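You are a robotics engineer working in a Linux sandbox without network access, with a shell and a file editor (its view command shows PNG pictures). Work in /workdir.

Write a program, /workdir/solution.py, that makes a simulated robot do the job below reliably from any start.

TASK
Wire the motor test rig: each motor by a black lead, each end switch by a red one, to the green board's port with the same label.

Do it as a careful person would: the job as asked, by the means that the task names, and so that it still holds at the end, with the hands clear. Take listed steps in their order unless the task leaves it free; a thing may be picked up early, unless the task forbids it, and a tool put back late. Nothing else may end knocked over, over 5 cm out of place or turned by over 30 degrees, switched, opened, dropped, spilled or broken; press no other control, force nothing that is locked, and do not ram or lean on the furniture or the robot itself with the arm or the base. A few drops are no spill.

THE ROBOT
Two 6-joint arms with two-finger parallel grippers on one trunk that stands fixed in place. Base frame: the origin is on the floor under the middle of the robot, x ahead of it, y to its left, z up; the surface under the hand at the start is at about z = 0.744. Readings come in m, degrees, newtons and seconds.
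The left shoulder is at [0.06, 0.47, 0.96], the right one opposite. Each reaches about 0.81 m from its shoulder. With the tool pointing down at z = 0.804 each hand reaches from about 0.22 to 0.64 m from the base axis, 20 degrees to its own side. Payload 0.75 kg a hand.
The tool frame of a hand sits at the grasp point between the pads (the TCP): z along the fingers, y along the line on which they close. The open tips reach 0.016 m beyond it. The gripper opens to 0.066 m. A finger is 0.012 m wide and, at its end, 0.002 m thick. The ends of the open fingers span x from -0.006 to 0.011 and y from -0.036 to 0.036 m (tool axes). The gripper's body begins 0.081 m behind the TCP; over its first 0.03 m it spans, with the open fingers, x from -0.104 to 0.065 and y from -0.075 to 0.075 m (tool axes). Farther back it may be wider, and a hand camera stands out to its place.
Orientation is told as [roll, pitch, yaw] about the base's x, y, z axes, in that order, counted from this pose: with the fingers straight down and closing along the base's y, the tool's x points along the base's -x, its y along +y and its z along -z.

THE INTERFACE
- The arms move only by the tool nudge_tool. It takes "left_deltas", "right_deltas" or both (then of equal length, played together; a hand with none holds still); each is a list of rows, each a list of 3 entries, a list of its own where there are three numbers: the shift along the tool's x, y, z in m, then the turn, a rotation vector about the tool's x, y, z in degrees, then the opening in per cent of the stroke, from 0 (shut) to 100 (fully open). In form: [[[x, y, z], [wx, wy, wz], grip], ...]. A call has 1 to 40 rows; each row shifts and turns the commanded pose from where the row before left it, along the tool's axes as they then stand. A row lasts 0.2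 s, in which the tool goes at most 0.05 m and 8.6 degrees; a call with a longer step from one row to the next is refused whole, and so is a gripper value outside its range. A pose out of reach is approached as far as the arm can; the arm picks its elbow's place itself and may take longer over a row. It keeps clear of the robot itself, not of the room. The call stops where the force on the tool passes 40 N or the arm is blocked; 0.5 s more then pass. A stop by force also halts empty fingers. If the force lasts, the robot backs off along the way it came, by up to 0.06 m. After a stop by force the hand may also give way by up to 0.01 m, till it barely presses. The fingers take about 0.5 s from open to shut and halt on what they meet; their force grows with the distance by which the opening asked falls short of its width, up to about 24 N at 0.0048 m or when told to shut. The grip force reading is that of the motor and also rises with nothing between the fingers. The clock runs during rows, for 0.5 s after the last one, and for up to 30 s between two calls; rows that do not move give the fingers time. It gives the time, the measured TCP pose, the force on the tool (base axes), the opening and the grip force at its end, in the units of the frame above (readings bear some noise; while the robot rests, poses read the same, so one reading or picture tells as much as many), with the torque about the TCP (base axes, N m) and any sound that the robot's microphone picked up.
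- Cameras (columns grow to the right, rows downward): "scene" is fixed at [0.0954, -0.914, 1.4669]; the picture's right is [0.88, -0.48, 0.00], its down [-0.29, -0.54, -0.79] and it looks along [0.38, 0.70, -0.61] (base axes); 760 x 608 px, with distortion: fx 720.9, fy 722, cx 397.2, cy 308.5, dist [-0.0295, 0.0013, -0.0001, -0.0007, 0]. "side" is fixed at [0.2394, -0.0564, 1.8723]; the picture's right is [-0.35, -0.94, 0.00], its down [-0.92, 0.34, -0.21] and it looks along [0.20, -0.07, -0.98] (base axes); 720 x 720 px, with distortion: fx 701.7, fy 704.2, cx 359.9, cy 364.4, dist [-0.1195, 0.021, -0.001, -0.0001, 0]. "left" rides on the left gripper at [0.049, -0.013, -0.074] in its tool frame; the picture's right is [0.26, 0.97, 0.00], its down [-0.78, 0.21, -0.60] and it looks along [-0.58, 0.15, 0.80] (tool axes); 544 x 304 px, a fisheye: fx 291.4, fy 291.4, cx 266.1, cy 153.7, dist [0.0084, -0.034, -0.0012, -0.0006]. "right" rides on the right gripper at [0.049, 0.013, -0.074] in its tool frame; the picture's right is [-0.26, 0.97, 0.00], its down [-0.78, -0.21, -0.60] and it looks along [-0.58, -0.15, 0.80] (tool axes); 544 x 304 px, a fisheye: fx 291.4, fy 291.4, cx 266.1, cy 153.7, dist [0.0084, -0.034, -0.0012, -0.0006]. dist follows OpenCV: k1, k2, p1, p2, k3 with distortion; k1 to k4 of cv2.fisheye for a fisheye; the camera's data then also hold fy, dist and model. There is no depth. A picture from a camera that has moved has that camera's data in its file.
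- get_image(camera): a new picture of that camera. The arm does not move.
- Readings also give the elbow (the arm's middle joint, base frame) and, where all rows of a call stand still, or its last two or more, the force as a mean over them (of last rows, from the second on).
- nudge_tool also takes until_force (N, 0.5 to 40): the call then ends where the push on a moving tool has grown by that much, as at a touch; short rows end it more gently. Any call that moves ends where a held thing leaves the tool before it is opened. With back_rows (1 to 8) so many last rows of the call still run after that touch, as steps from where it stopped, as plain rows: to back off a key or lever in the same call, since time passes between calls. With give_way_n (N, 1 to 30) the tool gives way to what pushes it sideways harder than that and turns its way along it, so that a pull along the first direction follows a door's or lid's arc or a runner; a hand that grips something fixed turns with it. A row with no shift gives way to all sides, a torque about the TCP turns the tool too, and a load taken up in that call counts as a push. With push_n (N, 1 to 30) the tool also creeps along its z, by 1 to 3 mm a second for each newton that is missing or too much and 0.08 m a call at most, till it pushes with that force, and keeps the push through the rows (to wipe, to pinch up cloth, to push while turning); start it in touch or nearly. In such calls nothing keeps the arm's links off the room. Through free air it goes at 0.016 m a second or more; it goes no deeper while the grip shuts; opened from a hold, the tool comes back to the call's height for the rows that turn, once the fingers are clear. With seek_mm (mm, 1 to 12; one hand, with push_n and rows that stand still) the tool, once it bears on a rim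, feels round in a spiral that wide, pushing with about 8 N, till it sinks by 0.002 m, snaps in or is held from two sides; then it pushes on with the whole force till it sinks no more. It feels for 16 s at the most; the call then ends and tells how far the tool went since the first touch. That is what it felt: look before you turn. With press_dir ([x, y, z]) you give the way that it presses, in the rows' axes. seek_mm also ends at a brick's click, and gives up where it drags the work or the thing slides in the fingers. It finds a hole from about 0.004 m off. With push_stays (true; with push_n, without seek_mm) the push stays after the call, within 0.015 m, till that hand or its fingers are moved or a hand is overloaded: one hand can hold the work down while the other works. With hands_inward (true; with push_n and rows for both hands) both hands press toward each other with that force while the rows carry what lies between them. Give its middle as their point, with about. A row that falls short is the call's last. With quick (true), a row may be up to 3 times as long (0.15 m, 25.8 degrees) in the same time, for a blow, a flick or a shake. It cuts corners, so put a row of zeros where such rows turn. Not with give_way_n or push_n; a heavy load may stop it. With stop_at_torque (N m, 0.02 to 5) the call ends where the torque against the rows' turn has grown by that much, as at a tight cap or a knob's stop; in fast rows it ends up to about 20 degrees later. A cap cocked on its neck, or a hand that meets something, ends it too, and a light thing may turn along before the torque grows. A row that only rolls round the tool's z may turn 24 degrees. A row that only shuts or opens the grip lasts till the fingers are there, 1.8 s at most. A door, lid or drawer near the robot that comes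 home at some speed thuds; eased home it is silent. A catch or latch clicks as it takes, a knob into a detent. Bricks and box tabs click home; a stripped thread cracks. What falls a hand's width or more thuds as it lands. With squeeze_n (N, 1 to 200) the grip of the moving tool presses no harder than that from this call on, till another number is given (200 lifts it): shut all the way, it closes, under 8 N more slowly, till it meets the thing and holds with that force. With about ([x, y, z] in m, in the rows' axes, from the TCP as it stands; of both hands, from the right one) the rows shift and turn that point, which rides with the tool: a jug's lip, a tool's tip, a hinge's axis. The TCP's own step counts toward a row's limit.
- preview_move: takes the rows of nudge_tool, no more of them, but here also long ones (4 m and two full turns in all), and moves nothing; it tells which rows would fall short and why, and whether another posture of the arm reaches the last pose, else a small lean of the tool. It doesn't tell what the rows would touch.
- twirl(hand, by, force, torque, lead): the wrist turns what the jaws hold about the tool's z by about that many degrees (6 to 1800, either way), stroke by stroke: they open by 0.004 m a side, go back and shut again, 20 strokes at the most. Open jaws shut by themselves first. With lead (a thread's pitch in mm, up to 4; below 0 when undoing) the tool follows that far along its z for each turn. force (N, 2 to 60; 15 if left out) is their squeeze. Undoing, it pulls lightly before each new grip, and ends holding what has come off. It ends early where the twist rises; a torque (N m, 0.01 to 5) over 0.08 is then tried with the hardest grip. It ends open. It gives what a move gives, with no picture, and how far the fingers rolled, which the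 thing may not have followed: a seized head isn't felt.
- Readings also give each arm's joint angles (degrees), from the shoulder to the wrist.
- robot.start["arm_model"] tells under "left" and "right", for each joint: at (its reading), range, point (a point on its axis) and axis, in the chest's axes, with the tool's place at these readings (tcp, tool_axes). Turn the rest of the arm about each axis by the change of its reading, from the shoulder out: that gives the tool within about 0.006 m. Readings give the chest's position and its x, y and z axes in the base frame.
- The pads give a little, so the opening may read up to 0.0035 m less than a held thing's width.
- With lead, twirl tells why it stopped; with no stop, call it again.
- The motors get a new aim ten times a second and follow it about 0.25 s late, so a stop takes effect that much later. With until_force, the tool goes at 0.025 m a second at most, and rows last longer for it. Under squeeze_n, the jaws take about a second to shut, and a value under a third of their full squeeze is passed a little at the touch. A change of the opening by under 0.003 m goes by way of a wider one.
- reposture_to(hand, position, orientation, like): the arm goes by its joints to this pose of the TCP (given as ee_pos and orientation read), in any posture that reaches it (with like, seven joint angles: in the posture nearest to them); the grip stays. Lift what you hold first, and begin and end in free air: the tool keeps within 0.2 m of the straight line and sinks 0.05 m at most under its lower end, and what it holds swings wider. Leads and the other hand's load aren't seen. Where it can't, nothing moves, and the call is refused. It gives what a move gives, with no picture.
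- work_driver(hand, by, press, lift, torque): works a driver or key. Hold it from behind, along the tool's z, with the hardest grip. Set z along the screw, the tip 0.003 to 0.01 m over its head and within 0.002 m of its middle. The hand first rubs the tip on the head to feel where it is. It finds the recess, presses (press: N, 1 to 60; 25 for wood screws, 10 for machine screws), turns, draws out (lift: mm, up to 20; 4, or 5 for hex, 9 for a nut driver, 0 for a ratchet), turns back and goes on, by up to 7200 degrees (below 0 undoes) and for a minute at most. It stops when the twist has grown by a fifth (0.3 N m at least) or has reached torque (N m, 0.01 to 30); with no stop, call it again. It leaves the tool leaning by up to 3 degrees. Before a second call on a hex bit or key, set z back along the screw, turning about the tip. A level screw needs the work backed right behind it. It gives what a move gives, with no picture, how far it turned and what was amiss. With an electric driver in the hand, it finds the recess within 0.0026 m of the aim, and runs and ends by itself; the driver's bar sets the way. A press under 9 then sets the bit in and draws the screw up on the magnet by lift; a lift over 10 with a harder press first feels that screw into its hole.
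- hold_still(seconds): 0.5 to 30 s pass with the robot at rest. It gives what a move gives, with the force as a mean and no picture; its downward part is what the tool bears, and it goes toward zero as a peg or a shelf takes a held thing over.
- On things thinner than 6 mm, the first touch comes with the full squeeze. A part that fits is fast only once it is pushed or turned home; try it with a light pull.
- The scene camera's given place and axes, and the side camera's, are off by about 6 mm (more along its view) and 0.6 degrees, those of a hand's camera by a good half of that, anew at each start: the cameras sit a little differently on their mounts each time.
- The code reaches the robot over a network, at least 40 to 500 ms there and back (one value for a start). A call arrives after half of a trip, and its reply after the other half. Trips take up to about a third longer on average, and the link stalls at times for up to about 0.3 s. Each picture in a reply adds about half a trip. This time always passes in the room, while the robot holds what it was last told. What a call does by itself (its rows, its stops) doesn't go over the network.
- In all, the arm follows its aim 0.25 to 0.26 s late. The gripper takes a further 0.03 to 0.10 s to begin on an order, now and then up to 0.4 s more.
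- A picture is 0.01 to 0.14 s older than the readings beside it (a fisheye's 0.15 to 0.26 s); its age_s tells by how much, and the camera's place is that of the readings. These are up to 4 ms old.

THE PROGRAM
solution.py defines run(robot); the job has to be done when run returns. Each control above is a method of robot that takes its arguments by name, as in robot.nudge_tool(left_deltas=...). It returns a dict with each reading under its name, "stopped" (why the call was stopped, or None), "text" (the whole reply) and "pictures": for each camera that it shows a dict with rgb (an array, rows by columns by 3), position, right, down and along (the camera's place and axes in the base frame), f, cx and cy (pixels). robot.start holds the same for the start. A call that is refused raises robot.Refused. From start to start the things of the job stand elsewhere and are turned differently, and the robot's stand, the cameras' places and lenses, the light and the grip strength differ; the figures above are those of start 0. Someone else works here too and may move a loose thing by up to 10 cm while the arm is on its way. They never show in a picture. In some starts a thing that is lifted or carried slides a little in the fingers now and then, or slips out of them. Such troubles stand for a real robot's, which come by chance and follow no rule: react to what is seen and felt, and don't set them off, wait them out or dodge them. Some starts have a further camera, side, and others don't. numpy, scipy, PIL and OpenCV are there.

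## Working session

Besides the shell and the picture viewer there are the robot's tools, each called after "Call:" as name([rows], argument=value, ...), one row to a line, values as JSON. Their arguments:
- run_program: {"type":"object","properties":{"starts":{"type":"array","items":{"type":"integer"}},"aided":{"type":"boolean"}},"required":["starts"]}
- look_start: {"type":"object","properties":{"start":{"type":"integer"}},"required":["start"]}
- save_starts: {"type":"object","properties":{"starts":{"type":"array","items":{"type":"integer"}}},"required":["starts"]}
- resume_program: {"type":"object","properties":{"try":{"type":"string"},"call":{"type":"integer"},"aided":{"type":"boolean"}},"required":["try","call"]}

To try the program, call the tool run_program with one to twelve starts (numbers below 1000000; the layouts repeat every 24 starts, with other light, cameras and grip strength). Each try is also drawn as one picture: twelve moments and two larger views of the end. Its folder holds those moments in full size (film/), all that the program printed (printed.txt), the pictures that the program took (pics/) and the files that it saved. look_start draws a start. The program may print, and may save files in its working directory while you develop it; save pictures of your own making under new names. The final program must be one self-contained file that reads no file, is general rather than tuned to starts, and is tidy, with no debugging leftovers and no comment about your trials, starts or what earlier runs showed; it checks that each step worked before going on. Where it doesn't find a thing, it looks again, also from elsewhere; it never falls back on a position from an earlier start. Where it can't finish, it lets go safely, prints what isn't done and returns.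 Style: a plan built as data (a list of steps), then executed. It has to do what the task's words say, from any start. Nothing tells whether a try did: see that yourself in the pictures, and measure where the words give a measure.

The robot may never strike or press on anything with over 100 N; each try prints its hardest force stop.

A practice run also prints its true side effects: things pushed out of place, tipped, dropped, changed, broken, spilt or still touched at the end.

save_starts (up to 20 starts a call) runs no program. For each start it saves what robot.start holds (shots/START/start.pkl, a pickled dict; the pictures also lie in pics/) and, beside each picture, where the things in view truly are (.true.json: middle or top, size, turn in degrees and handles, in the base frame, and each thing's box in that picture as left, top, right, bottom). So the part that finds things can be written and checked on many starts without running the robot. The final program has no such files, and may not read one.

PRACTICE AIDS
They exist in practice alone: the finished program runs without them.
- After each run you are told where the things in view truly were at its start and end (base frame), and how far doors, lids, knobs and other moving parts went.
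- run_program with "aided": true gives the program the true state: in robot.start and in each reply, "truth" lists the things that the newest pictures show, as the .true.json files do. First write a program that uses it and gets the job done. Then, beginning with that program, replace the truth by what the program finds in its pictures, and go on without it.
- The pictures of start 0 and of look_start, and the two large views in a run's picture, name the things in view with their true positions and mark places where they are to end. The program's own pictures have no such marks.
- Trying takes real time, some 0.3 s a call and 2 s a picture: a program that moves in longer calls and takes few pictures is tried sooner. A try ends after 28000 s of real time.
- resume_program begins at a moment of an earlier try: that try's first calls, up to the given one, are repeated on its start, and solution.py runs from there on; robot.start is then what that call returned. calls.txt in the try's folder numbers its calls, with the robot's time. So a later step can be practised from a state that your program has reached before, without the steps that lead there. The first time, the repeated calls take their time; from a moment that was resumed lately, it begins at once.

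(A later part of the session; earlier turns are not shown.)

```bash
cd /workdir; cat parts/p7_job.py
```

```text
# ---------------------------------------------------------------- the job
FLATTEST = 56  # degrees off upright from which a held plug can still be set upright against an edge
REACH = {wide: length - 0.065 for wide, length in Survey.LENGTH.items()}  # of a half-wired lead over the table
SPAN = {wide: length + 0.036 for wide, length in Survey.LENGTH.items()}  # from a held plug to the tip of the other
DRAG = 0.03  # how far a lead is pulled along as it is laid, so that its last plug comes into line
NO_LOAD = np.zeros((0, 3))


class Trouble(Exception):
    """Something didn't work as it should; the job looks again and has another go."""


def swing_of(held):
    """The angle between the fingers and a plug with this pose in the tool's frame."""
    return math.degrees(math.atan2(held.R[0, 2], held.R[2, 2]))


def held_at(swing, depth=0.016):
    return Pose(about(1, swing), PINCH + about(1, swing) @ [0, 0, depth])


def swung(held, swing):
    return held.turned(about(1, swing - swing_of(held)), PINCH - [0, 0, 0.004])


class Dock:
    """How a hand brings a plug to a port. Places are counted from the port's mouth, with x pointing away from the hand.

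    The hand leans away from the lead, so that this can't loop round it: over the near side, or along the rig
    for a plug that is held on its edge. It comes down through a high and a low point, on the near side of any wiring."""
    def __init__(self, calibration, room, port, yaw, roofed):
        self.calibration, self.room, self.back = calibration, room, BACKS[port]
        self.mouth = Pose(about(2, yaw), PORTS[port])
        self.high, self.low = np.array([(-0.04, 0, 0.1), (-0.04, 0, 0.035)] if roofed else [(-0.015, 0, 0.05), (-0.015, 0, 0.03)]) @ self.mouth.R

    @property
    def frame(self):
        return self.calibration.rig() @ self.mouth

    def hand_at(self, tip, lean, held):
        """The hand's pose that brings the tip of a plug which is held like this to a place."""
        return self.frame @ Pose(tool(0, lean - swing_of(held)), tip) @ Pose(p=[0, 0, -NOSE]) @ held.inv

    def leans(self, side, held):
        """The leans, rising, through which this arm can bring such a plug to the port; it is plugged in at the last."""
        def takes(tip, lean, held):
            pose = self.hand_at(tip, lean, held)
            return self.room.reaches(side, pose, 125) and self.room.fits(pose)

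        def serves(lean):
            stops = [(self.back + (0.008, 0, -0.006), held), (-NOSE * UP, swung(held, lean))]
            return lean < max(swing_of(held) + 1, 11) and all(takes(tip, lean, how) for tip, how in stops)

        leans = [lean for lean in range(10, 39, 2) if all(takes(tip, lean, held) for tip in (self.high, self.low))]
        leans = [lean for i, lean in enumerate(leans) if lean == leans[0] + 2 * i]
        last = next(filter(serves, leans[::-1]), 0)
        return [lean for lean in leans if lean <= last]


class Hold:
    """A plug in a hand: how it was taken, its pose in the tool's frame, and which way to topple it off its edge."""
    def __init__(self, arm, plug, twist, topple):
        self.arm, self.plug, self.taken, self.heading = arm, plug, arm.pose, bearing(plug.pose.R[:, 2]) + twist
        held, self.topple = arm.pose.inv @ plug.pose, topple
        self.pose = Pose(about(1, swing_of(held)), held.p * [1, 0, 1])

    def layings(self, spot, heading):
        """The hand's poses that lay the plug down flat at a spot, cheapest first; on its edge, it is made to topple."""
        swing, options = swing_of(self.pose), []
        rolls = {52 * self.topple: 0, -52 * self.topple: 1.5} if self.plug.shape.on_edge else {0: 0, 15: 0.7, -15: 0.7}
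        for roll, pitch in itertools.product(rolls, (0, 15, -15)):
            R = about(2, heading) @ about(0, roll) @ tool(180 * (swing > 0), swing - math.copysign(90, swing) + pitch)
            pose = Pose(R, spot - R @ PINCH)
            lowest = pose(np.vstack([self.load, finger_points(0.028)]))[:, 2].min()
            drop = max(lowest + 0.015 - pose(HAND_POINTS)[:, 2].min(), 0)
            if drop < 0.012:
                options.append((rolls[roll] + abs(pitch) / 20 + drop / 0.004, pose.shifted((TABLE_Z + 0.0015 + drop - lowest) * UP)))
        return sorted(options, key=lambda option: option[0])

    def twist(self, pose, heading):
        """By how much the other plug, hanging from this pose, is turned from landing flat along the heading."""
        nose, wide = (pose.R @ self.pose.R)[:, [2, 0 if self.plug.shape.on_edge else 1]].T
        return wrapped(2 * (bearing(wide - wide[2] / (1.001 + nose[2]) * (nose + UP)) - heading - 90)) / 2

    @property
    def load(self):
        return self.pose(self.plug.shape.points)

    @property
    def tip(self):
        return self.pose([0, 0, NOSE])


class Job:
    def __init__(self, robot):
        self.robot, self.calibration = robot, Calibration(0, 0, 0)
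        self.arms = {side: Arm(robot, side, self.calibration) for side in SIDES}
        self.parked = dict.fromkeys(SIDES, False)
        self.wall, self.room, self.hold = 0.3, None, None
        self.links, self.partner, self.wanted, self.filled = [], {}, [], set()
        self.bystanders, self.shunned, self.laid, self.tally, self.goes_left = [], [], [], collections.Counter(), 60

    @property
    def rig(self):
        return self.calibration.rig()

    @property
    def arches(self):
        return [link for link in self.links if self.filled.issuperset(link)]

    def towards(self, port):
        """Which way along the rig a port lies from its partner: 1 or -1."""
        return np.sign(PORTS[port, 1] - PORTS[self.partner[port], 1])

    # ---- moving about
    def travel(self, arm, goal, gap=None):
        for other in self.arms.values():
            if other is not arm and not self.parked[other.side]:
                self.park(other)
        self.parked[arm.side] = False
        self.move(arm, goal, gap)

    def move(self, arm, goal, gap=None):
        arm.anchor()
        load = self.hold.load if self.hold and self.hold.arm is arm else NO_LOAD
        if not arm.go(*self.room.way(arm, goal, load), gap=gap, rest=1):
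            raise Trouble(arm.hindrance)

    def park(self, arm):
        self.move(arm, Pose(tool(), SHOULDERS[arm.side] * [0, 1.1, 0] + [0.28, 0, 1.05]), gap=STROKE)
        self.parked[arm.side] = True

    def station(self, side, x, y, z):
        """A pose at or behind this place of the rig's frame from which the hand's camera looks ahead and down."""
        poses = (self.rig @ Pose(tool(0, min(130 * back - 10, 0)), [x - back, y, z]) for back in np.arange(0, 0.2, 0.01))
        return next((pose for pose in poses if self.room.reaches(side, pose)), None)

    def pictures(self, ys, x=0.0, z=0.24):
        """Pictures from above these places along the rig, each by the nearer arm."""
        views = []
        for side in sorted(SIDES, key=lambda side: self.parked[side]):
            sign, arm = np.sign(SHOULDERS[side][1]), self.arms[side]
            for y in sorted(ys, key=lambda y: sign * y):
                pose = self.station(side, x, y, z)
                if pose and sign * self.rig([0, y, 0])[1] >= 0:
                    self.travel(arm, pose, gap=STROKE)
                    views.append(arm.look())
        return views

    def look_closely(self, point):
        options = [(cost + 2 * self.parked[side], arm, pose) for side, arm in self.arms.items()
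                   for cost, pose in self.room.viewpoints(arm, point, 0.12)]
        if options:
            _, arm, pose = cheapest(options)
            self.travel(arm, pose, gap=STROKE)
            return arm.look()

    # ---- getting to know the place
    def find_rig(self):
        pictures = self.robot.start["pictures"]
        for arm in self.arms.values():
            arm.find_mount(pictures[arm.side])
        x, y, yaw, score = locate_rig([View(picture) for picture in pictures.values()])
        self.calibration.x[:3] = x, y, yaw
        self.room = Room(self.calibration, self.wall)
        for arm in self.arms.values():
            self.park(arm)

    def calibrate(self, side):
        arm, sign, seen = self.arms[side], np.sign(SHOULDERS[side][1]), 0
        for yaw, lean, x, z in ((0, 0, -0.04, 0.24), (70, -15, 0, 0.18), (-70, -15, 0, 0.18), (0, 0, -0.06, 0.2), (-40, 0, -0.04, 0.26), (40, 0, -0.04, 0.16)):
            poses = (self.rig @ Pose(tool(sign * yaw, lean), [x, sign * y, z]) for y in np.arange(0.1, 0.5, 0.01))
            self.travel(arm, next(pose for pose in poses if sign * pose.p[1] > 0.05 and self.room.reaches(side, pose)), gap=STROKE)
            seen += arm.look().rig is not None
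            if seen == 3:
                return
        raise Trouble("the %s hand's camera doesn't make out the rig" % side)

    def read_labels(self):
        views = []
        for ys in ((-0.18, 0.18), (-0.27, -0.06, 0.06, 0.27)):
            views += self.pictures(ys, x=-0.06)
            self.links = match_labels(views, self.rig)
            if self.links:
                self.partner = {a: b for link in self.links for a, b in (link, link[::-1])}
                return
        raise Trouble("the labels aren't made out")

    def survey(self, port):
        """Looks over the table, from more places where plugs are missing, above all the one for this port."""
        views, tethers = [], {other: -self.towards(other) for other in self.filled if self.partner[other] not in self.filled}
        for count, x, z in ((8, 0.0, 0.24), (7, 0.06, 0.21), (5, -0.08, 0.24)):
            views += self.pictures((np.arange(count) - (count - 1) / 2) * 0.135, x, z)
            self.wall = find_wall(views[:8], self.rig)
            survey = Survey(views, self.rig, self.wall, self.filled)
            for wide in (False, True):
                survey.pair(wide, {other: way for other, way in tethers.items() if WIDE[other] == wide}, self.bystanders)
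            self.room = Room(self.calibration, self.wall, self.filled, self.arches, survey.plugs)
            if self.partner[port] in tethers:
                if survey.hanging_on(self.partner[port]):
                    break
            elif count < 8 or len(survey.plugs) + len(self.filled) >= len(PORTS):
                break
        return survey

    def freshness(self, plug):
        """Counts up for the leads that the hands have laid; 0 for any other."""
        return max((i + 1 for i, lane in enumerate(self.laid) if gaps_between(plug.lead, lane).mean() < 0.02), default=0)

    def overlap(self, survey, plug, other):
        """How surely the other lead lies on this one, from -1 to 1; 0 where they don't meet."""
        signs = [sign * (-0.7 if survey.covered(end) else 0.7) for sign, a, b in ((1, plug, other), (-1, other, plug)) for end in b.ends if end.meets(a.lead)]
        points, later = crossings(plug.lead, other.lead), np.sign(self.freshness(other) - self.freshness(plug))
        for point in points:
            view = next((view for spot, view in survey.close_views if np.linalg.norm(spot - point) < 0.02), None)
            view = view or self.look_closely(point) or survey.best_views(point)[0]
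            survey.close_views.append((point, view))
            signs.append((break_in(view, plug.lead, point) - break_in(view, other.lead, point)) / 0.25)
        return np.clip(np.nansum(signs) + later * bool(signs), -1, 1)

    def uppermost(self, survey, plug):
        """A plug of the uppermost of the leads that lie on this plug's lead; None where that lies free."""
        pile, top = [plug], None
        for _ in survey.leads():
            others = [other for other in survey.leads() if not any(other in lower.ends for lower in pile)]
            doubt, other = cheapest([(-0.1, None)] + [(-self.overlap(survey, pile[-1], other), other) for other in others])
            if other is None:
                break
            pile, top = pile + [other], other
        return top

    def check_ports(self):
        """Looks which ports have a plug in them."""
        for arm in self.arms.values():
            arm.heard = ""
        signs = {port: [] for port in self.filled}
        for ys in ((-0.25, -0.13, -0.04, 0.04, 0.13, 0.25), (-0.29, -0.2, -0.09, 0, 0.09, 0.2, 0.29)):
            for view in self.pictures(ys, x=-0.04, z=0.2):
                for port, seen in signs.items():
                    lightness = slot_lightness(view, self.rig, port)
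                    seen += [] if lightness is None else [lightness]
            if all(signs.values()):
                break
        self.filled = {port for port, seen in signs.items() if not seen or np.mean(seen) > 0.55}

    # ---- choosing
    def dock(self, port, on_edge=False):
        roofed = any(port not in link and self.filled.intersection(link) and spans(link, PORTS[port, 1], 0.03) for link in self.links)
        return Dock(self.calibration, self.room, port, -90 * self.towards(port) * on_edge, roofed)

    def pluggers(self, port):
        """The arms that can plug into the port, each with the widest swing that it may hold the plug at."""
        if port not in self.room.pluggers:
            leans = {side: max(self.dock(port).leans(side, held_at(70)), default=0) for side in SIDES}
            self.room.pluggers[port] = {side: lean + FLATTEST for side, lean in leans.items() if lean >= np.clip(max(leans.values()), 10, 28)}
        return self.room.pluggers[port]

    def unwinding_yaw(self, plug, port):
        """The yaw from which the hand brings the plug to the port without winding the lead round the fingers."""
        chord = bearing(plug.middle - (plug.lead[-1] if plug.tether is None else self.rig(PORTS[plug.tether])))
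        return chord + wrapped(bearing(plug.pose.R[:, 2]) - chord) - 180 * self.towards(port)

    def failures(self, plug):
        return sum(np.linalg.norm(plug.middle - spot) < 0.015 for spot in self.shunned)

    def straight_way(self, plug, port):
        """The cost, side and grasp for taking this plug straight to the port."""
        options = [self.room.best_grasp(side, plug, [grasp for grasp in STRAIGHT_GRASPS if grasp.swing <= swing], self.unwinding_yaw(plug, port))
                   for side, swing in self.pluggers(port).items() if not plug.shape.on_edge]
        cost, side, grasp = cheapest([(np.inf, None, None)] + options)
        return cost + 3 * self.failures(plug), side, grasp

    def moving_way(self, plug, port):
        """The cost, side and grasp for laying this plug elsewhere, better by an arm that can plug into the port."""
        options = (self.room.best_grasp(side, plug, MOVING_GRASPS) for side in SIDES)
        return cheapest((cost + 3 * self.failures(plug) + 2 * (side not in self.pluggers(port)), side, grasp) for cost, side, grasp in options)

    def takes_straight(self, spot, heading, port):
        """Whether a plug that lay like this could be taken straight to the port."""
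        R = lying(math.radians(heading))
        ghost = Plug(Pose(R, spot + 0.01 * R[:, 2]), SHAPES[WIDE[port], False])
< truncated lines 282-417 >
...ck / 2 + 0.002):
            raise Trouble("the plug sits badly in the fingers")

    def let_go(self, gap, away):
        arm, self.hold = self.hold.arm, None
        arm.go(gap=gap, rest=3, squeeze_n=200)
        arm.shift(0.02 * away, 0.03 * away, step=0.015, rest=1)

    @contextlib.contextmanager
    def before_port(self, arm, dock, held, gap=None):
        """Brings the hand down before a port, leaning it on the way, and afterwards out again; gives the leans."""
        leans = dock.leans(arm.side, held)
        if not leans or swing_of(held) - leans[-1] > FLATTEST + 8:
            raise Trouble("the port is out of the arm's reach")
        way = [dock.hand_at(dock.high, lean, held) for lean in leans] + [dock.hand_at(dock.low, leans[-1], held)]
        self.travel(arm, way[0], gap)
        if self.hold:
            self.look_at_held(0.0018, (-4, 0, 4), doubt=0.1)
        try:
            if not arm.go(*way[1:], step=0.025, rest=1):
                raise Trouble(arm.hindrance)
            yield leans
        finally:
            arm.anchor()
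            arm.go(*way[::-1], step=0.025)

    def set_upright(self, dock, lean):
        """Hooks the plug's tip behind an edge and draws the eased fingers over that, so that the plug swings between them."""
        hold, arm = self.hold, self.hold.arm
        edge = dock.back + (hold.plug.shape.nose_size[0] / 2, 0, 0)
        behind = lambda x, z, held: dock.hand_at(edge + (x, 0, z), lean, held)
        arm.settle(behind(-0.01, 0.011, hold.pose), tries=1)
        arm.settle(behind(0.005, 0.009, hold.pose), tries=1)
        arm.look()
        arm.settle(behind(0.0045, 0.005, hold.pose), within=0.002, tries=2, point=hold.tip)
        arm.settle(behind(0.004, -0.0068, hold.pose), within=0.0013, tries=3, point=hold.tip, step=0.004)
        arm.go(squeeze_n=5, rest=2)
        swing, upright = swing_of(hold.pose), swung(hold.pose, lean)
        if swing - lean > 32:
            arm.settle(behind(0, -0.007, swung(hold.pose, (swing + lean) / 2)), tries=1, step=0.002)
        for _ in range(3):
            arm.settle(behind(-0.001, -0.007, upright), tries=1, step=0.002)
            if dock.frame.inv((arm.pose @ upright)([0, 0, NOSE]))[0] < edge[0] + 0.0005:
                break
        arm.go(squeeze_n=200, rest=3)
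        arm.settle(behind(0.001, 0.008, upright), tries=1, step=0.005)
        hold.pose = upright
        return range(-12, int(swing - lean) + 5, 4)

    def press_home(self, dock, lean):
        """Brings the upright plug over the port's slot and pushes it in; tells whether it has snapped."""
        hold, arm, snaps = self.hold, self.hold.arm, self.hold.arm.heard.count("snap")
        arm.settle(dock.hand_at(0.008 * UP, lean, hold.pose), tries=1)
        arm.look()
        arm.settle(dock.hand_at(0.003 * UP, lean, hold.pose), within=0.001, tries=3, point=hold.tip)
        arm.go(rest=5, push_n=14, seek_mm=4, press_dir=(-UP @ arm.aim.R).tolist())
        return arm.heard.count("snap") > snaps

    def plug_in(self, port):
        """Sets the held plug upright and pushes it into the port, looking at it after each step that may have moved it."""
        hold, arm, dock = self.hold, self.hold.arm, self.dock(port, self.hold.plug.shape.on_edge)
        self.look_at_held(0.0036, range(-8, 9, 4))
        with self.before_port(arm, dock, hold.pose) as leans:
            for _ in range(6):
                swing, lean = swing_of(hold.pose), leans[-1]
                if swing > lean + FLATTEST + 8:
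                    break
                if swing > lean + 7:
                    swings = self.set_upright(dock, lean)
                elif self.press_home(dock, np.clip(swing, leans[0], lean + 2)):
                    self.filled.add(port)
                    self.room = Room(self.calibration, self.wall, self.filled, self.arches)
                    return self.let_go(hold.plug.shape.width + 0.01, -arm.pose.R[:, 2])
                else:
                    swings = range(-16, 61, 4)
                    arm.shift(0.015 * UP, 0.015 * UP, step=0.01, rest=1)
                    arm.anchor()
                arm.go(dock.hand_at(dock.low, lean, hold.pose), dock.hand_at(dock.high, lean, hold.pose), step=0.025, rest=1)
                self.look_at_held(0.003, swings)
                arm.go(dock.hand_at(dock.low, lean, hold.pose), step=0.025)
        raise Trouble("the plug doesn't snap into the port")

    def draw_out(self, port, tail):
        """Takes a plug out of its port again, to lay its lead out afresh; tail is the plug at the other end, if known."""
        side, swing = next(iter(self.pluggers(port).items()), (None, None))
        if side is None:
            raise Trouble("the port is out of reach")
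        arm, dock, shape = self.arms[side], self.dock(port), SHAPES[WIDE[port], False]
        with self.before_port(arm, dock, held_at(swing - FLATTEST, 0.011), gap=shape.width + 0.012) as leans:
            held = held_at(leans[-1], 0.011)
            seated = dock.hand_at(-NOSE * UP, leans[-1], held)
            plug = Plug(seated @ held, shape)
            plug.mate, plug.lead = tail, tail.lead[::-1] if tail else self.rig([(0.16, PORTS[port, 1], 0)])
            arm.settle(seated @ Pose(p=[0, 0, -0.025]), tries=2)
            arm.look()
            self.grip(arm, plug, seated, 0)
            self.filled.discard(port)

    def hanging_arc(self, goal, tail):
        """The way down from where the held lead hangs above the tail's spot to the goal; None where it is out of reach."""
        hold, side, spin = self.hold, self.hold.arm.side, 0.0
        heading, span = bearing(goal(PINCH) - tail), SPAN[hold.plug.wide]
        for _ in range(3):
            spin -= hold.twist(self.room.arc(side, goal, tail, span, spin, count=1)[0], heading)
        way = self.room.arc(side, goal, tail, span, spin)[::-1]
        rolls = [joints_of(side, pose)[5] for pose in way + [goal]]
        return way if np.abs(np.diff(rolls)).max() < 60 and all(self.room.reaches(side, pose, 100) for pose in way[1:]) else None

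    def lay_out(self, port, spared):
        """Lifts the held lead right off the table and lays it, straight and on top, where it serves the port best."""
        hold, arm, plug = self.hold, self.hold.arm, self.hold.plug
        best = (np.inf, None, None, None)
        for cost, tail, spot in self.lanes(plug, port, spared):
            heading, forwards = bearing(spot - tail), (spot - tail)[1] * self.towards(port) > 0
            if cost > best[0]:
                break
            if max(np.linalg.norm(end - SHOULDERS[arm.side]) for end in (tail, spot)) > 0.76:
                continue
            effort, goal = next(((effort, goal) for effort, goal in hold.layings(spot, heading) if self.room.takes(arm.side, goal)), (np.inf, None))
            if cost + effort < best[0]:
                cost += effort + (self.spot_cost(spot, heading, port) if forwards else self.spot_cost(tail, heading + 180, port))
                way = cost < best[0] and self.hanging_arc(goal, tail + DRAG * unit(tail - spot))
                best = cheapest([best, (cost + angle(way[1].R[:, 2], goal.R[:, 2]) / 30, way, goal, tail)]) if way else best
        _, down, goal, tail = best
        if down is None:
            goals = (goal for _, goal in hold.layings(plug.middle, hold.heading) if self.room.takes(arm.side, goal))
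            return self.lay_down(next(goals, hold.taken))
        try:
            arm.anchor()
            up, roll = self.room.arc(arm.side, arm.goal, plug.lead[-1], SPAN[plug.wide]), joints_of(arm.side, arm.goal)[5]
            up = [Pose(pose.R @ about(2, wrapped(roll - joints_of(arm.side, pose)[5])), pose.p) for pose in up]
            across = [self.room.eased(arm.side, pose, 30) for pose in arm.between(up[-1], down[0], 12)]
            if not (arm.go(*up, *across, step=0.025, sweep=6, rest=10) and arm.go(*down[1:-1], goal.shifted(0.015 * UP), step=0.02, sweep=5, rest=1)):
                raise Trouble(arm.hindrance)
            arm.settle(goal, tries=2)
            self.let_go(0.036, UP)
            self.laid.append(finely(np.array([tail, goal(PINCH)]), 0.005))
        finally:
            if self.hold:
                self.lay_down(goal)

    def swing_round(self, port):
        """Lays the free plug of a half-wired lead, with the lead still stretched, where it serves the port best."""
        hold, arm, plug = self.hold, self.hold.arm, self.hold.plug
        loose, options = self.room.loose_points(plug), []
        for beyond, chord in itertools.product((-0.025, 0, 0.02), range(-70, 71, 5)):
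            x, y, _ = PORTS[plug.tether] + (REACH[plug.wide] + beyond) * about(2, chord)[:, 0]
            spot = self.rig([x, y, THICK / 2])
            cost = np.linalg.norm(spot - plug.middle) / 0.08 + abs(beyond) / 0.02 + 4 * (chord * self.towards(port) < 0)
            for points, fine, near in zip(loose, (8, 3), (0.04, 0.028)):
                cost += fine * (np.linalg.norm(points - spot, axis=1).min(initial=1) < near)
            cost += 3 * any(np.linalg.norm(spot - other) < 0.025 for other in self.shunned)
            options += [(cost + abs(off) / 25, spot, chord + off) for off in range(-45, 46, 15) if 0.125 < x < self.wall - 0.04]
        best = (np.inf, hold.taken)
        for cost, spot, heading in sorted(options, key=lambda option: option[0]):
            if cost > best[0]:
                break
            yaw = yaw_of(arm.side, hold.taken) + wrapped(heading - hold.heading)
            layings = [(effort, goal) for effort, goal in hold.layings(spot, heading) if self.room.takes(arm.side, goal) and abs(yaw_of(arm.side, goal) - yaw) < 180]
            if layings:
                effort, goal = layings[0]
                best = cheapest([best, (cost + effort + self.spot_cost(spot, heading, port), goal)])
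        self.lay_down(best[1])

    def lay_down(self, goal):
        arm = self.hold.arm
        try:
            self.travel(arm, goal.shifted(0.03 * UP))
            arm.settle(goal.shifted(0.001 * UP), tries=2)
        finally:
            self.let_go(0.036, UP)

    def put_away(self, port, spared=None):
        """Frees the hand of a plug that hasn't gone into a port."""
        if self.hold is None:
            return
        self.shunned.append(self.hold.plug.middle)
        if self.hold.arm.opening < 0.007:
            self.let_go(0.036, UP)
        elif self.hold.plug.tether is None:
            self.tally["laid", port] += spared is None
            self.lay_out(port, spared)
        else:
            self.swing_round(port)

    # ---- the steps of the plan
    def carry(self, survey, plug, port, side, grasp, spared=None):
        """Takes a plug and plugs it into the port if the grasp allows; else lays it where it serves better."""
        self.bystanders = [other.middle for other in survey.plugs if other.tether is None and other not in plug.ends]
        try:
            if self.pick(plug, side, grasp):
                self.plug_in(port)
        except Trouble:
            self.shunned += [] if self.hold else [plug.middle]
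            raise
        finally:
            self.put_away(port, spared)

    def advance(self, port):
        """One go at filling a port."""
        survey, tether = self.survey(port), self.partner[port]
        if tether not in self.filled:
            return self.carry(survey, *self.choose(survey, port))
        plug, grasp = survey.hanging_on(tether), None
        self.tally["tries", port] += 1
        if plug and self.tally["tries", port] <= 5:
            cost, side, grasp = self.straight_way(plug, port)
            if cost > 7:
                effort, other_side, other_grasp = self.moving_way(plug, port)
                _, side, grasp = cheapest([(cost, side, grasp), (effort + 7, other_side, other_grasp)])
        if grasp:
            return self.carry(survey, plug, port, side, grasp)
        self.tally["tries", port] = 0
        try:
            self.draw_out(tether, plug)
        finally:
            self.put_away(tether)

    def fill(self, *ports):
        """Goes on till these ports have their plugs, and so have all that were filled before."""
        self.wanted += ports
        while not self.filled.issuperset(self.wanted):
            if self.goes_left == 0:
                raise Trouble("too many goes have failed")
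            self.goes_left -= 1
            try:
                self.advance(next(port for port in self.wanted if port not in self.filled))
            except (Trouble, self.robot.Refused) as trouble:
                print("Another go is needed:", trouble)
            if any("pop" in arm.heard for arm in self.arms.values()):
                self.check_ports()

    def verify(self):
        """Looks at all ports, and fills those again that have lost their plug."""
        self.check_ports()
        while not self.filled.issuperset(self.wanted):
            self.fill()
            self.check_ports()

    def clear_hands(self):
        for arm in self.arms.values():
            self.park(arm)

    def give_up(self):
        """Lays down what is held and takes the hands out of the way, as far as that still works."""
        with contextlib.suppress(Trouble, self.robot.Refused):
            if self.hold:
                self.lay_down(self.hold.taken)
        with contextlib.suppress(Trouble, self.robot.Refused):
            if self.room:
                self.clear_hands()

    def execute(self, plan):
        for step, *arguments in plan:
            getattr(self, step)(*arguments)


def port_name(port):
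    x, y, _ = PORTS[port]
    kind = "board's" if port < len(BOARD_PORTS) else "motor's" if WIDE[port] else "switch's"
    return "the %s port %.0f mm %s of the rig's middle" % (kind, 1000 * abs(y), "left" if y > 0 else "right")


PREPARATION = [("find_rig",), ("calibrate", "left"), ("calibrate", "right"), ("read_labels",)]


def wiring_plan(links):
    """The steps that wire these pairs of a part's port and the board's port.

    The red leads come first, as the black ones will stand in front of their ports; both begin at the board,
    so that neither has to pass the other. The black leads follow from the middle outwards, each from its motor."""
    red = [link for link in links if not WIDE[link[0]]]
    black = sorted((link for link in links if WIDE[link[0]]), key=lambda link: abs(PORTS[link[0], 1]))
    ports = [board for _, board in red] + [switch for switch, _ in red[::-1]] + [port for link in black for port in link]
    return [("fill", port) for port in ports] + [("verify",), ("clear_hands",)]


def run(robot):
    job = Job(robot)
    try:
        job.execute(PREPARATION)
        job.execute(wiring_plan(job.links))
    except (Trouble, robot.Refused) as trouble:
        print("Stopping:", trouble)
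        job.give_up()
    missing = [port for port in range(len(PORTS)) if port not in job.filled]
    print("Not done: no plug is in " + ", ".join(map(port_name, missing)) if missing else "All six leads are wired.")
```

```bash
cd /workdir; sed -n 275,422p parts/p7_job.py
```

```text
        options = (self.room.best_grasp(side, plug, MOVING_GRASPS) for side in SIDES)
        return cheapest((cost + 3 * self.failures(plug) + 2 * (side not in self.pluggers(port)), side, grasp) for cost, side, grasp in options)

    def takes_straight(self, spot, heading, port):
        """Whether a plug that lay like this could be taken straight to the port."""
        R = lying(math.radians(heading))
        ghost = Plug(Pose(R, spot + 0.01 * R[:, 2]), SHAPES[WIDE[port], False])
        ghost.lead = [spot - 0.3 * R[:, 2]]
        poses = ((side, self.room.grasp_pose(side, ghost, grasp)) for side, swing in self.pluggers(port).items() for grasp in PLAIN_GRASPS if grasp.swing <= swing)
        return any(pose and abs(yaw_of(side, pose) - self.unwinding_yaw(ghost, port)) < 180 for side, pose in poses)

    def spot_cost(self, spot, heading, port):
        """How badly a plug that is laid about here serves the port."""
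        ahead = lying(math.radians(heading))[:, 2]
        missed = np.mean([not self.takes_straight(spot + 0.015 * k * ahead, heading + 12 * k, port) for k in (-1, 0, 1)])
        return missed * (9 + 20 * min((np.linalg.norm(spot - SHOULDERS[side]) - 0.4 for side in self.pluggers(port)), default=0))

    def natural_port(self, plug):
        """The port at which a loose lead would best begin."""
        y = self.rig.inv(plug.lead)[:, 1].mean()
        links = [link for link in self.links if WIDE[link[0]] == plug.wide]
        part, board = min(links, key=lambda link: abs(y - 0.9 * PORTS[link[0], 1]) + len(self.filled.intersection(link)))
        return part if plug.wide else board

    def detour(self, leads, links):
        """How far, along the rig, these leads lie from these pairs of ports when they are shared out best."""
        ys = [self.rig.inv(lead.lead)[:, 1].mean() for lead in leads]
        ys += [np.nan] * (len(links) - len(ys))
        return min(np.nansum([abs(y - 1.6 * PORTS[list(link), 1].mean()) for y, link in zip(order, links)]) for order in itertools.permutations(ys, len(links)))

    def tail_cost(self, port, head, tail):
        """How badly a lead's other end comes to lie once its head is in the port: slack, or on the wrong side."""
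        gap = (self.rig.inv(tail) - PORTS[port])[:2]
        cost = max(REACH[WIDE[port]] - 0.04 - np.linalg.norm(gap), 0) / 0.015 + max(gap[1] * self.towards(port) + 0.06, 0) / 0.015
        return cost + 40 * (unit(head - tail)[1] * self.towards(port) < -0.3)

    def choose(self, survey, port):
        """The loose plug to take next, the port it is meant for, and the side and grasp to take it with.

        The best lead for the port is taken straight to it. Where it lies under another lead, or so that it
        can't be taken so, the one or the other is first laid elsewhere; the last item is the lead to lay it clear of."""
        wide, link = WIDE[port], next(link for link in self.links if port in link)
        leads = [lead for lead in survey.leads() if lead.wide == wide]
        links = [other for other in self.links if WIDE[other[0]] == wide and not self.filled.intersection(other)]
        detours = [self.detour([other for other in leads if other is not lead], [other for other in links if other != link])
                   + self.detour([lead], [link]) + 0.3 * (lead.mate is None) for lead in leads]
        best = (np.inf,)
        for detour, lead in sorted(zip(detours, leads), key=lambda pair: pair[0]):
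            cost = (detour - min(detours)) / 0.04
            top = (cost < best[0] or not wide) and self.uppermost(survey, lead)
            for plug in top.ends if top else ():
                goal = self.natural_port(plug)
                effort, side, grasp = self.moving_way(plug, goal)
                best = cheapest([best, (cost + (9 if wide else -50) + effort, plug, goal, side, grasp, lead)])
            cost += 40 * bool(top)
            for plug in lead.ends if cost < best[0] else ():
                effort, side, grasp = self.straight_way(plug, port)
                best = cheapest([best, (cost + effort + self.tail_cost(port, plug.middle, plug.lead[-1]), plug, port, side, grasp, None)])
            cost += 9 + 3 * self.tally["laid", port]
            for plug in lead.ends if cost < best[0] else ():
                effort, side, grasp = self.moving_way(plug, port)
                best = cheapest([best, (cost + effort, plug, port, side, grasp, None)])
        if best[0] == np.inf:
            raise Trouble("no lead can be taken")
        return best[1:]

    def lanes(self, plug, port, spared):
        """Straight places for a loose lead, cheapest first: the cost, and the spots for its free end and for the held one."""
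        span, xs = SPAN[plug.wide], np.arange(0.135, self.wall - 0.05, 0.022)
        lanes = np.array([[(a, y, 0), (b, y + way * math.sqrt(span ** 2 - (b - a) ** 2), 0)]
                          for a, b, y, way in itertools.product(xs, xs, np.arange(-0.6, 0.61, 0.03), (1, -1))])
        lanes = self.rig(lanes[np.abs(lanes[:, 1, 1]) < 0.6] + THICK / 2 * UP)
        points = lanes[:, :1] + np.linspace(0, 1.04, 40)[:, None] * np.diff(lanes, axis=1)
        gaps_to = lambda line: cKDTree(line[:, :2]).query(points[..., :2])[0]
        costs = np.linalg.norm(lanes.mean(1) - np.vstack([plug.middle, plug.lead]).mean(0), axis=1) / 0.12
        for other in self.room.plugs:
            if other not in plug.ends:
                gaps = gaps_to(other.line)
                earlier = other.tether is not None or spared in other.ends or plug.wide > other.wide
                costs += np.clip(1.5 - gaps.min(1) / 0.02, 0, 1) * (40 if earlier else 2.5) / len(other.ends)
                costs += np.clip(2 - gaps[:, [0, 1, 2, 3, -5, -4, -3, -2, -1]].min(1) / 0.015, 0, 1) * 5 / len(other.ends)
                costs += 2 * (gaps_to(other.middle[None]).min(1) < 0.02)
        for lane in self.laid:
            costs += 3 * (gaps_to(lane).mean(1) < 0.02)
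        costs += [self.tail_cost(port, *sorted(lane, key=lambda end: -self.towards(port) * end[1])) for lane in lanes]
        return [(costs[i], *lanes[i]) for i in np.argsort(costs)]

    # ---- handling a plug
    def look_at_lying(self, arm, plug, within):
        fit = plug_at_rest(arm.look(), plug.shape, plug.pose, within)
        if fit.score > 0.5:
            plug.pose, plug.shape = fit.pose, fit.model
        return fit.score > 0.5

    def pick(self, plug, side, first):
        """Takes the plug after two closer looks, by about that grasp; tells whether it is held fit for plugging in."""
        arm = self.arms[side]
        self.travel(arm, first.pose(plug).shifted(0.06 * UP), gap=0.045)
        if not self.look_at_lying(arm, plug, 0.009) and not self.failures(plug):
            raise Trouble("the plug isn't where it was seen")
        for grasps in ((STRAIGHT_GRASPS, MOVING_GRASPS) if first.straight else (MOVING_GRASPS,)):
            alike = [other for other in grasps if np.linalg.norm(rotvec(other.R.T @ first.R)) < 0.5 and (other.swing < first.swing + 8 or not other.straight)]
            grasp = self.room.best_grasp(side, plug, alike, yaw_of(side, arm.pose))[2]
            if grasp:
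                break
        else:
            raise Trouble("there is no room to take the plug")
        goal = self.room.grasp_pose(side, plug, grasp)
        arm.settle(goal.shifted(0.02 * UP), tries=1)
        self.look_at_lying(arm, plug, 0.003)
        arm.grip = 100 * grasp.gap(plug) / STROKE
        self.grip(arm, plug, self.room.grasp_pose(side, plug, grasp) or goal, grasp.twist)
        return grasp.straight and not (plug.shape.on_edge and plug.wide)

    def grip(self, arm, plug, pose, twist):
        """Shuts the fingers at that pose and lifts the plug; their opening tells how it lies between them."""
        if not arm.settle(pose):
            raise Trouble(arm.hindrance)
        arm.go(gap=0, rest=4)
        self.hold = Hold(arm, plug, twist, (-1) ** len(self.shunned))
        if not arm.shift(0.02 * UP, 0.025 * UP, step=0.015, rest=1) or arm.opening < 0.007:
            raise Trouble("the fingers hold no plug")
        plug.shape = min((SHAPES[plug.wide, on_edge] for on_edge in (False, True)), key=lambda shape: abs(arm.opening + 0.001 - shape.width))

    def look_at_held(self, slide, swings, doubt=0.0):
        """Finds how the held plug sits in the fingers, slid by up to so much and swung by about one of these angles.

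        With doubt, it must fit that much better than as it was thought to sit."""
        hold, arm, plug = self.hold, self.hold.arm, self.hold.plug
        if abs(arm.opening + 0.001 - plug.shape.width) > 0.0014:
            raise Trouble("the fingers don't hold the plug by its sides")
        view, guess = arm.look(), Pose(about(1, swing_of(hold.pose)), hold.pose.p * [1, 0, 1])
        around = lambda swings: [swung(guess, swing_of(guess) + swing) for swing in swings]
        fit = plug_in_hand(view, plug.shape, around(swings), slide)
        if fit.score < 0.6:
            wider = plug_in_hand(view, plug.shape, around(range(min(swings) - 12, max(swings) + 25, 4)), 0.0072)
            fit = wider if wider.score > fit.score + 0.06 else fit
        if fit.score < 0.35 and not doubt:
            raise Trouble("the held plug isn't made out")
        if not doubt or fit.score > doubt + edge_scores(view, plug.shape, view.tool @ hold.pose, np.zeros((1, 3)))[0]:
            hold.pose = view.tool.inv @ fit.pose
        x, _, z = hold.pose.inv(PINCH)
        if not (-0.023 < z < -0.007 and abs(x) < plug.shape.thick / 2 + 0.002):
            raise Trouble("the plug sits badly in the fingers")

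    def let_go(self, gap, away):
        arm, self.hold = self.hold.arm, None
        arm.go(gap=gap, rest=3, squeeze_n=200)
```

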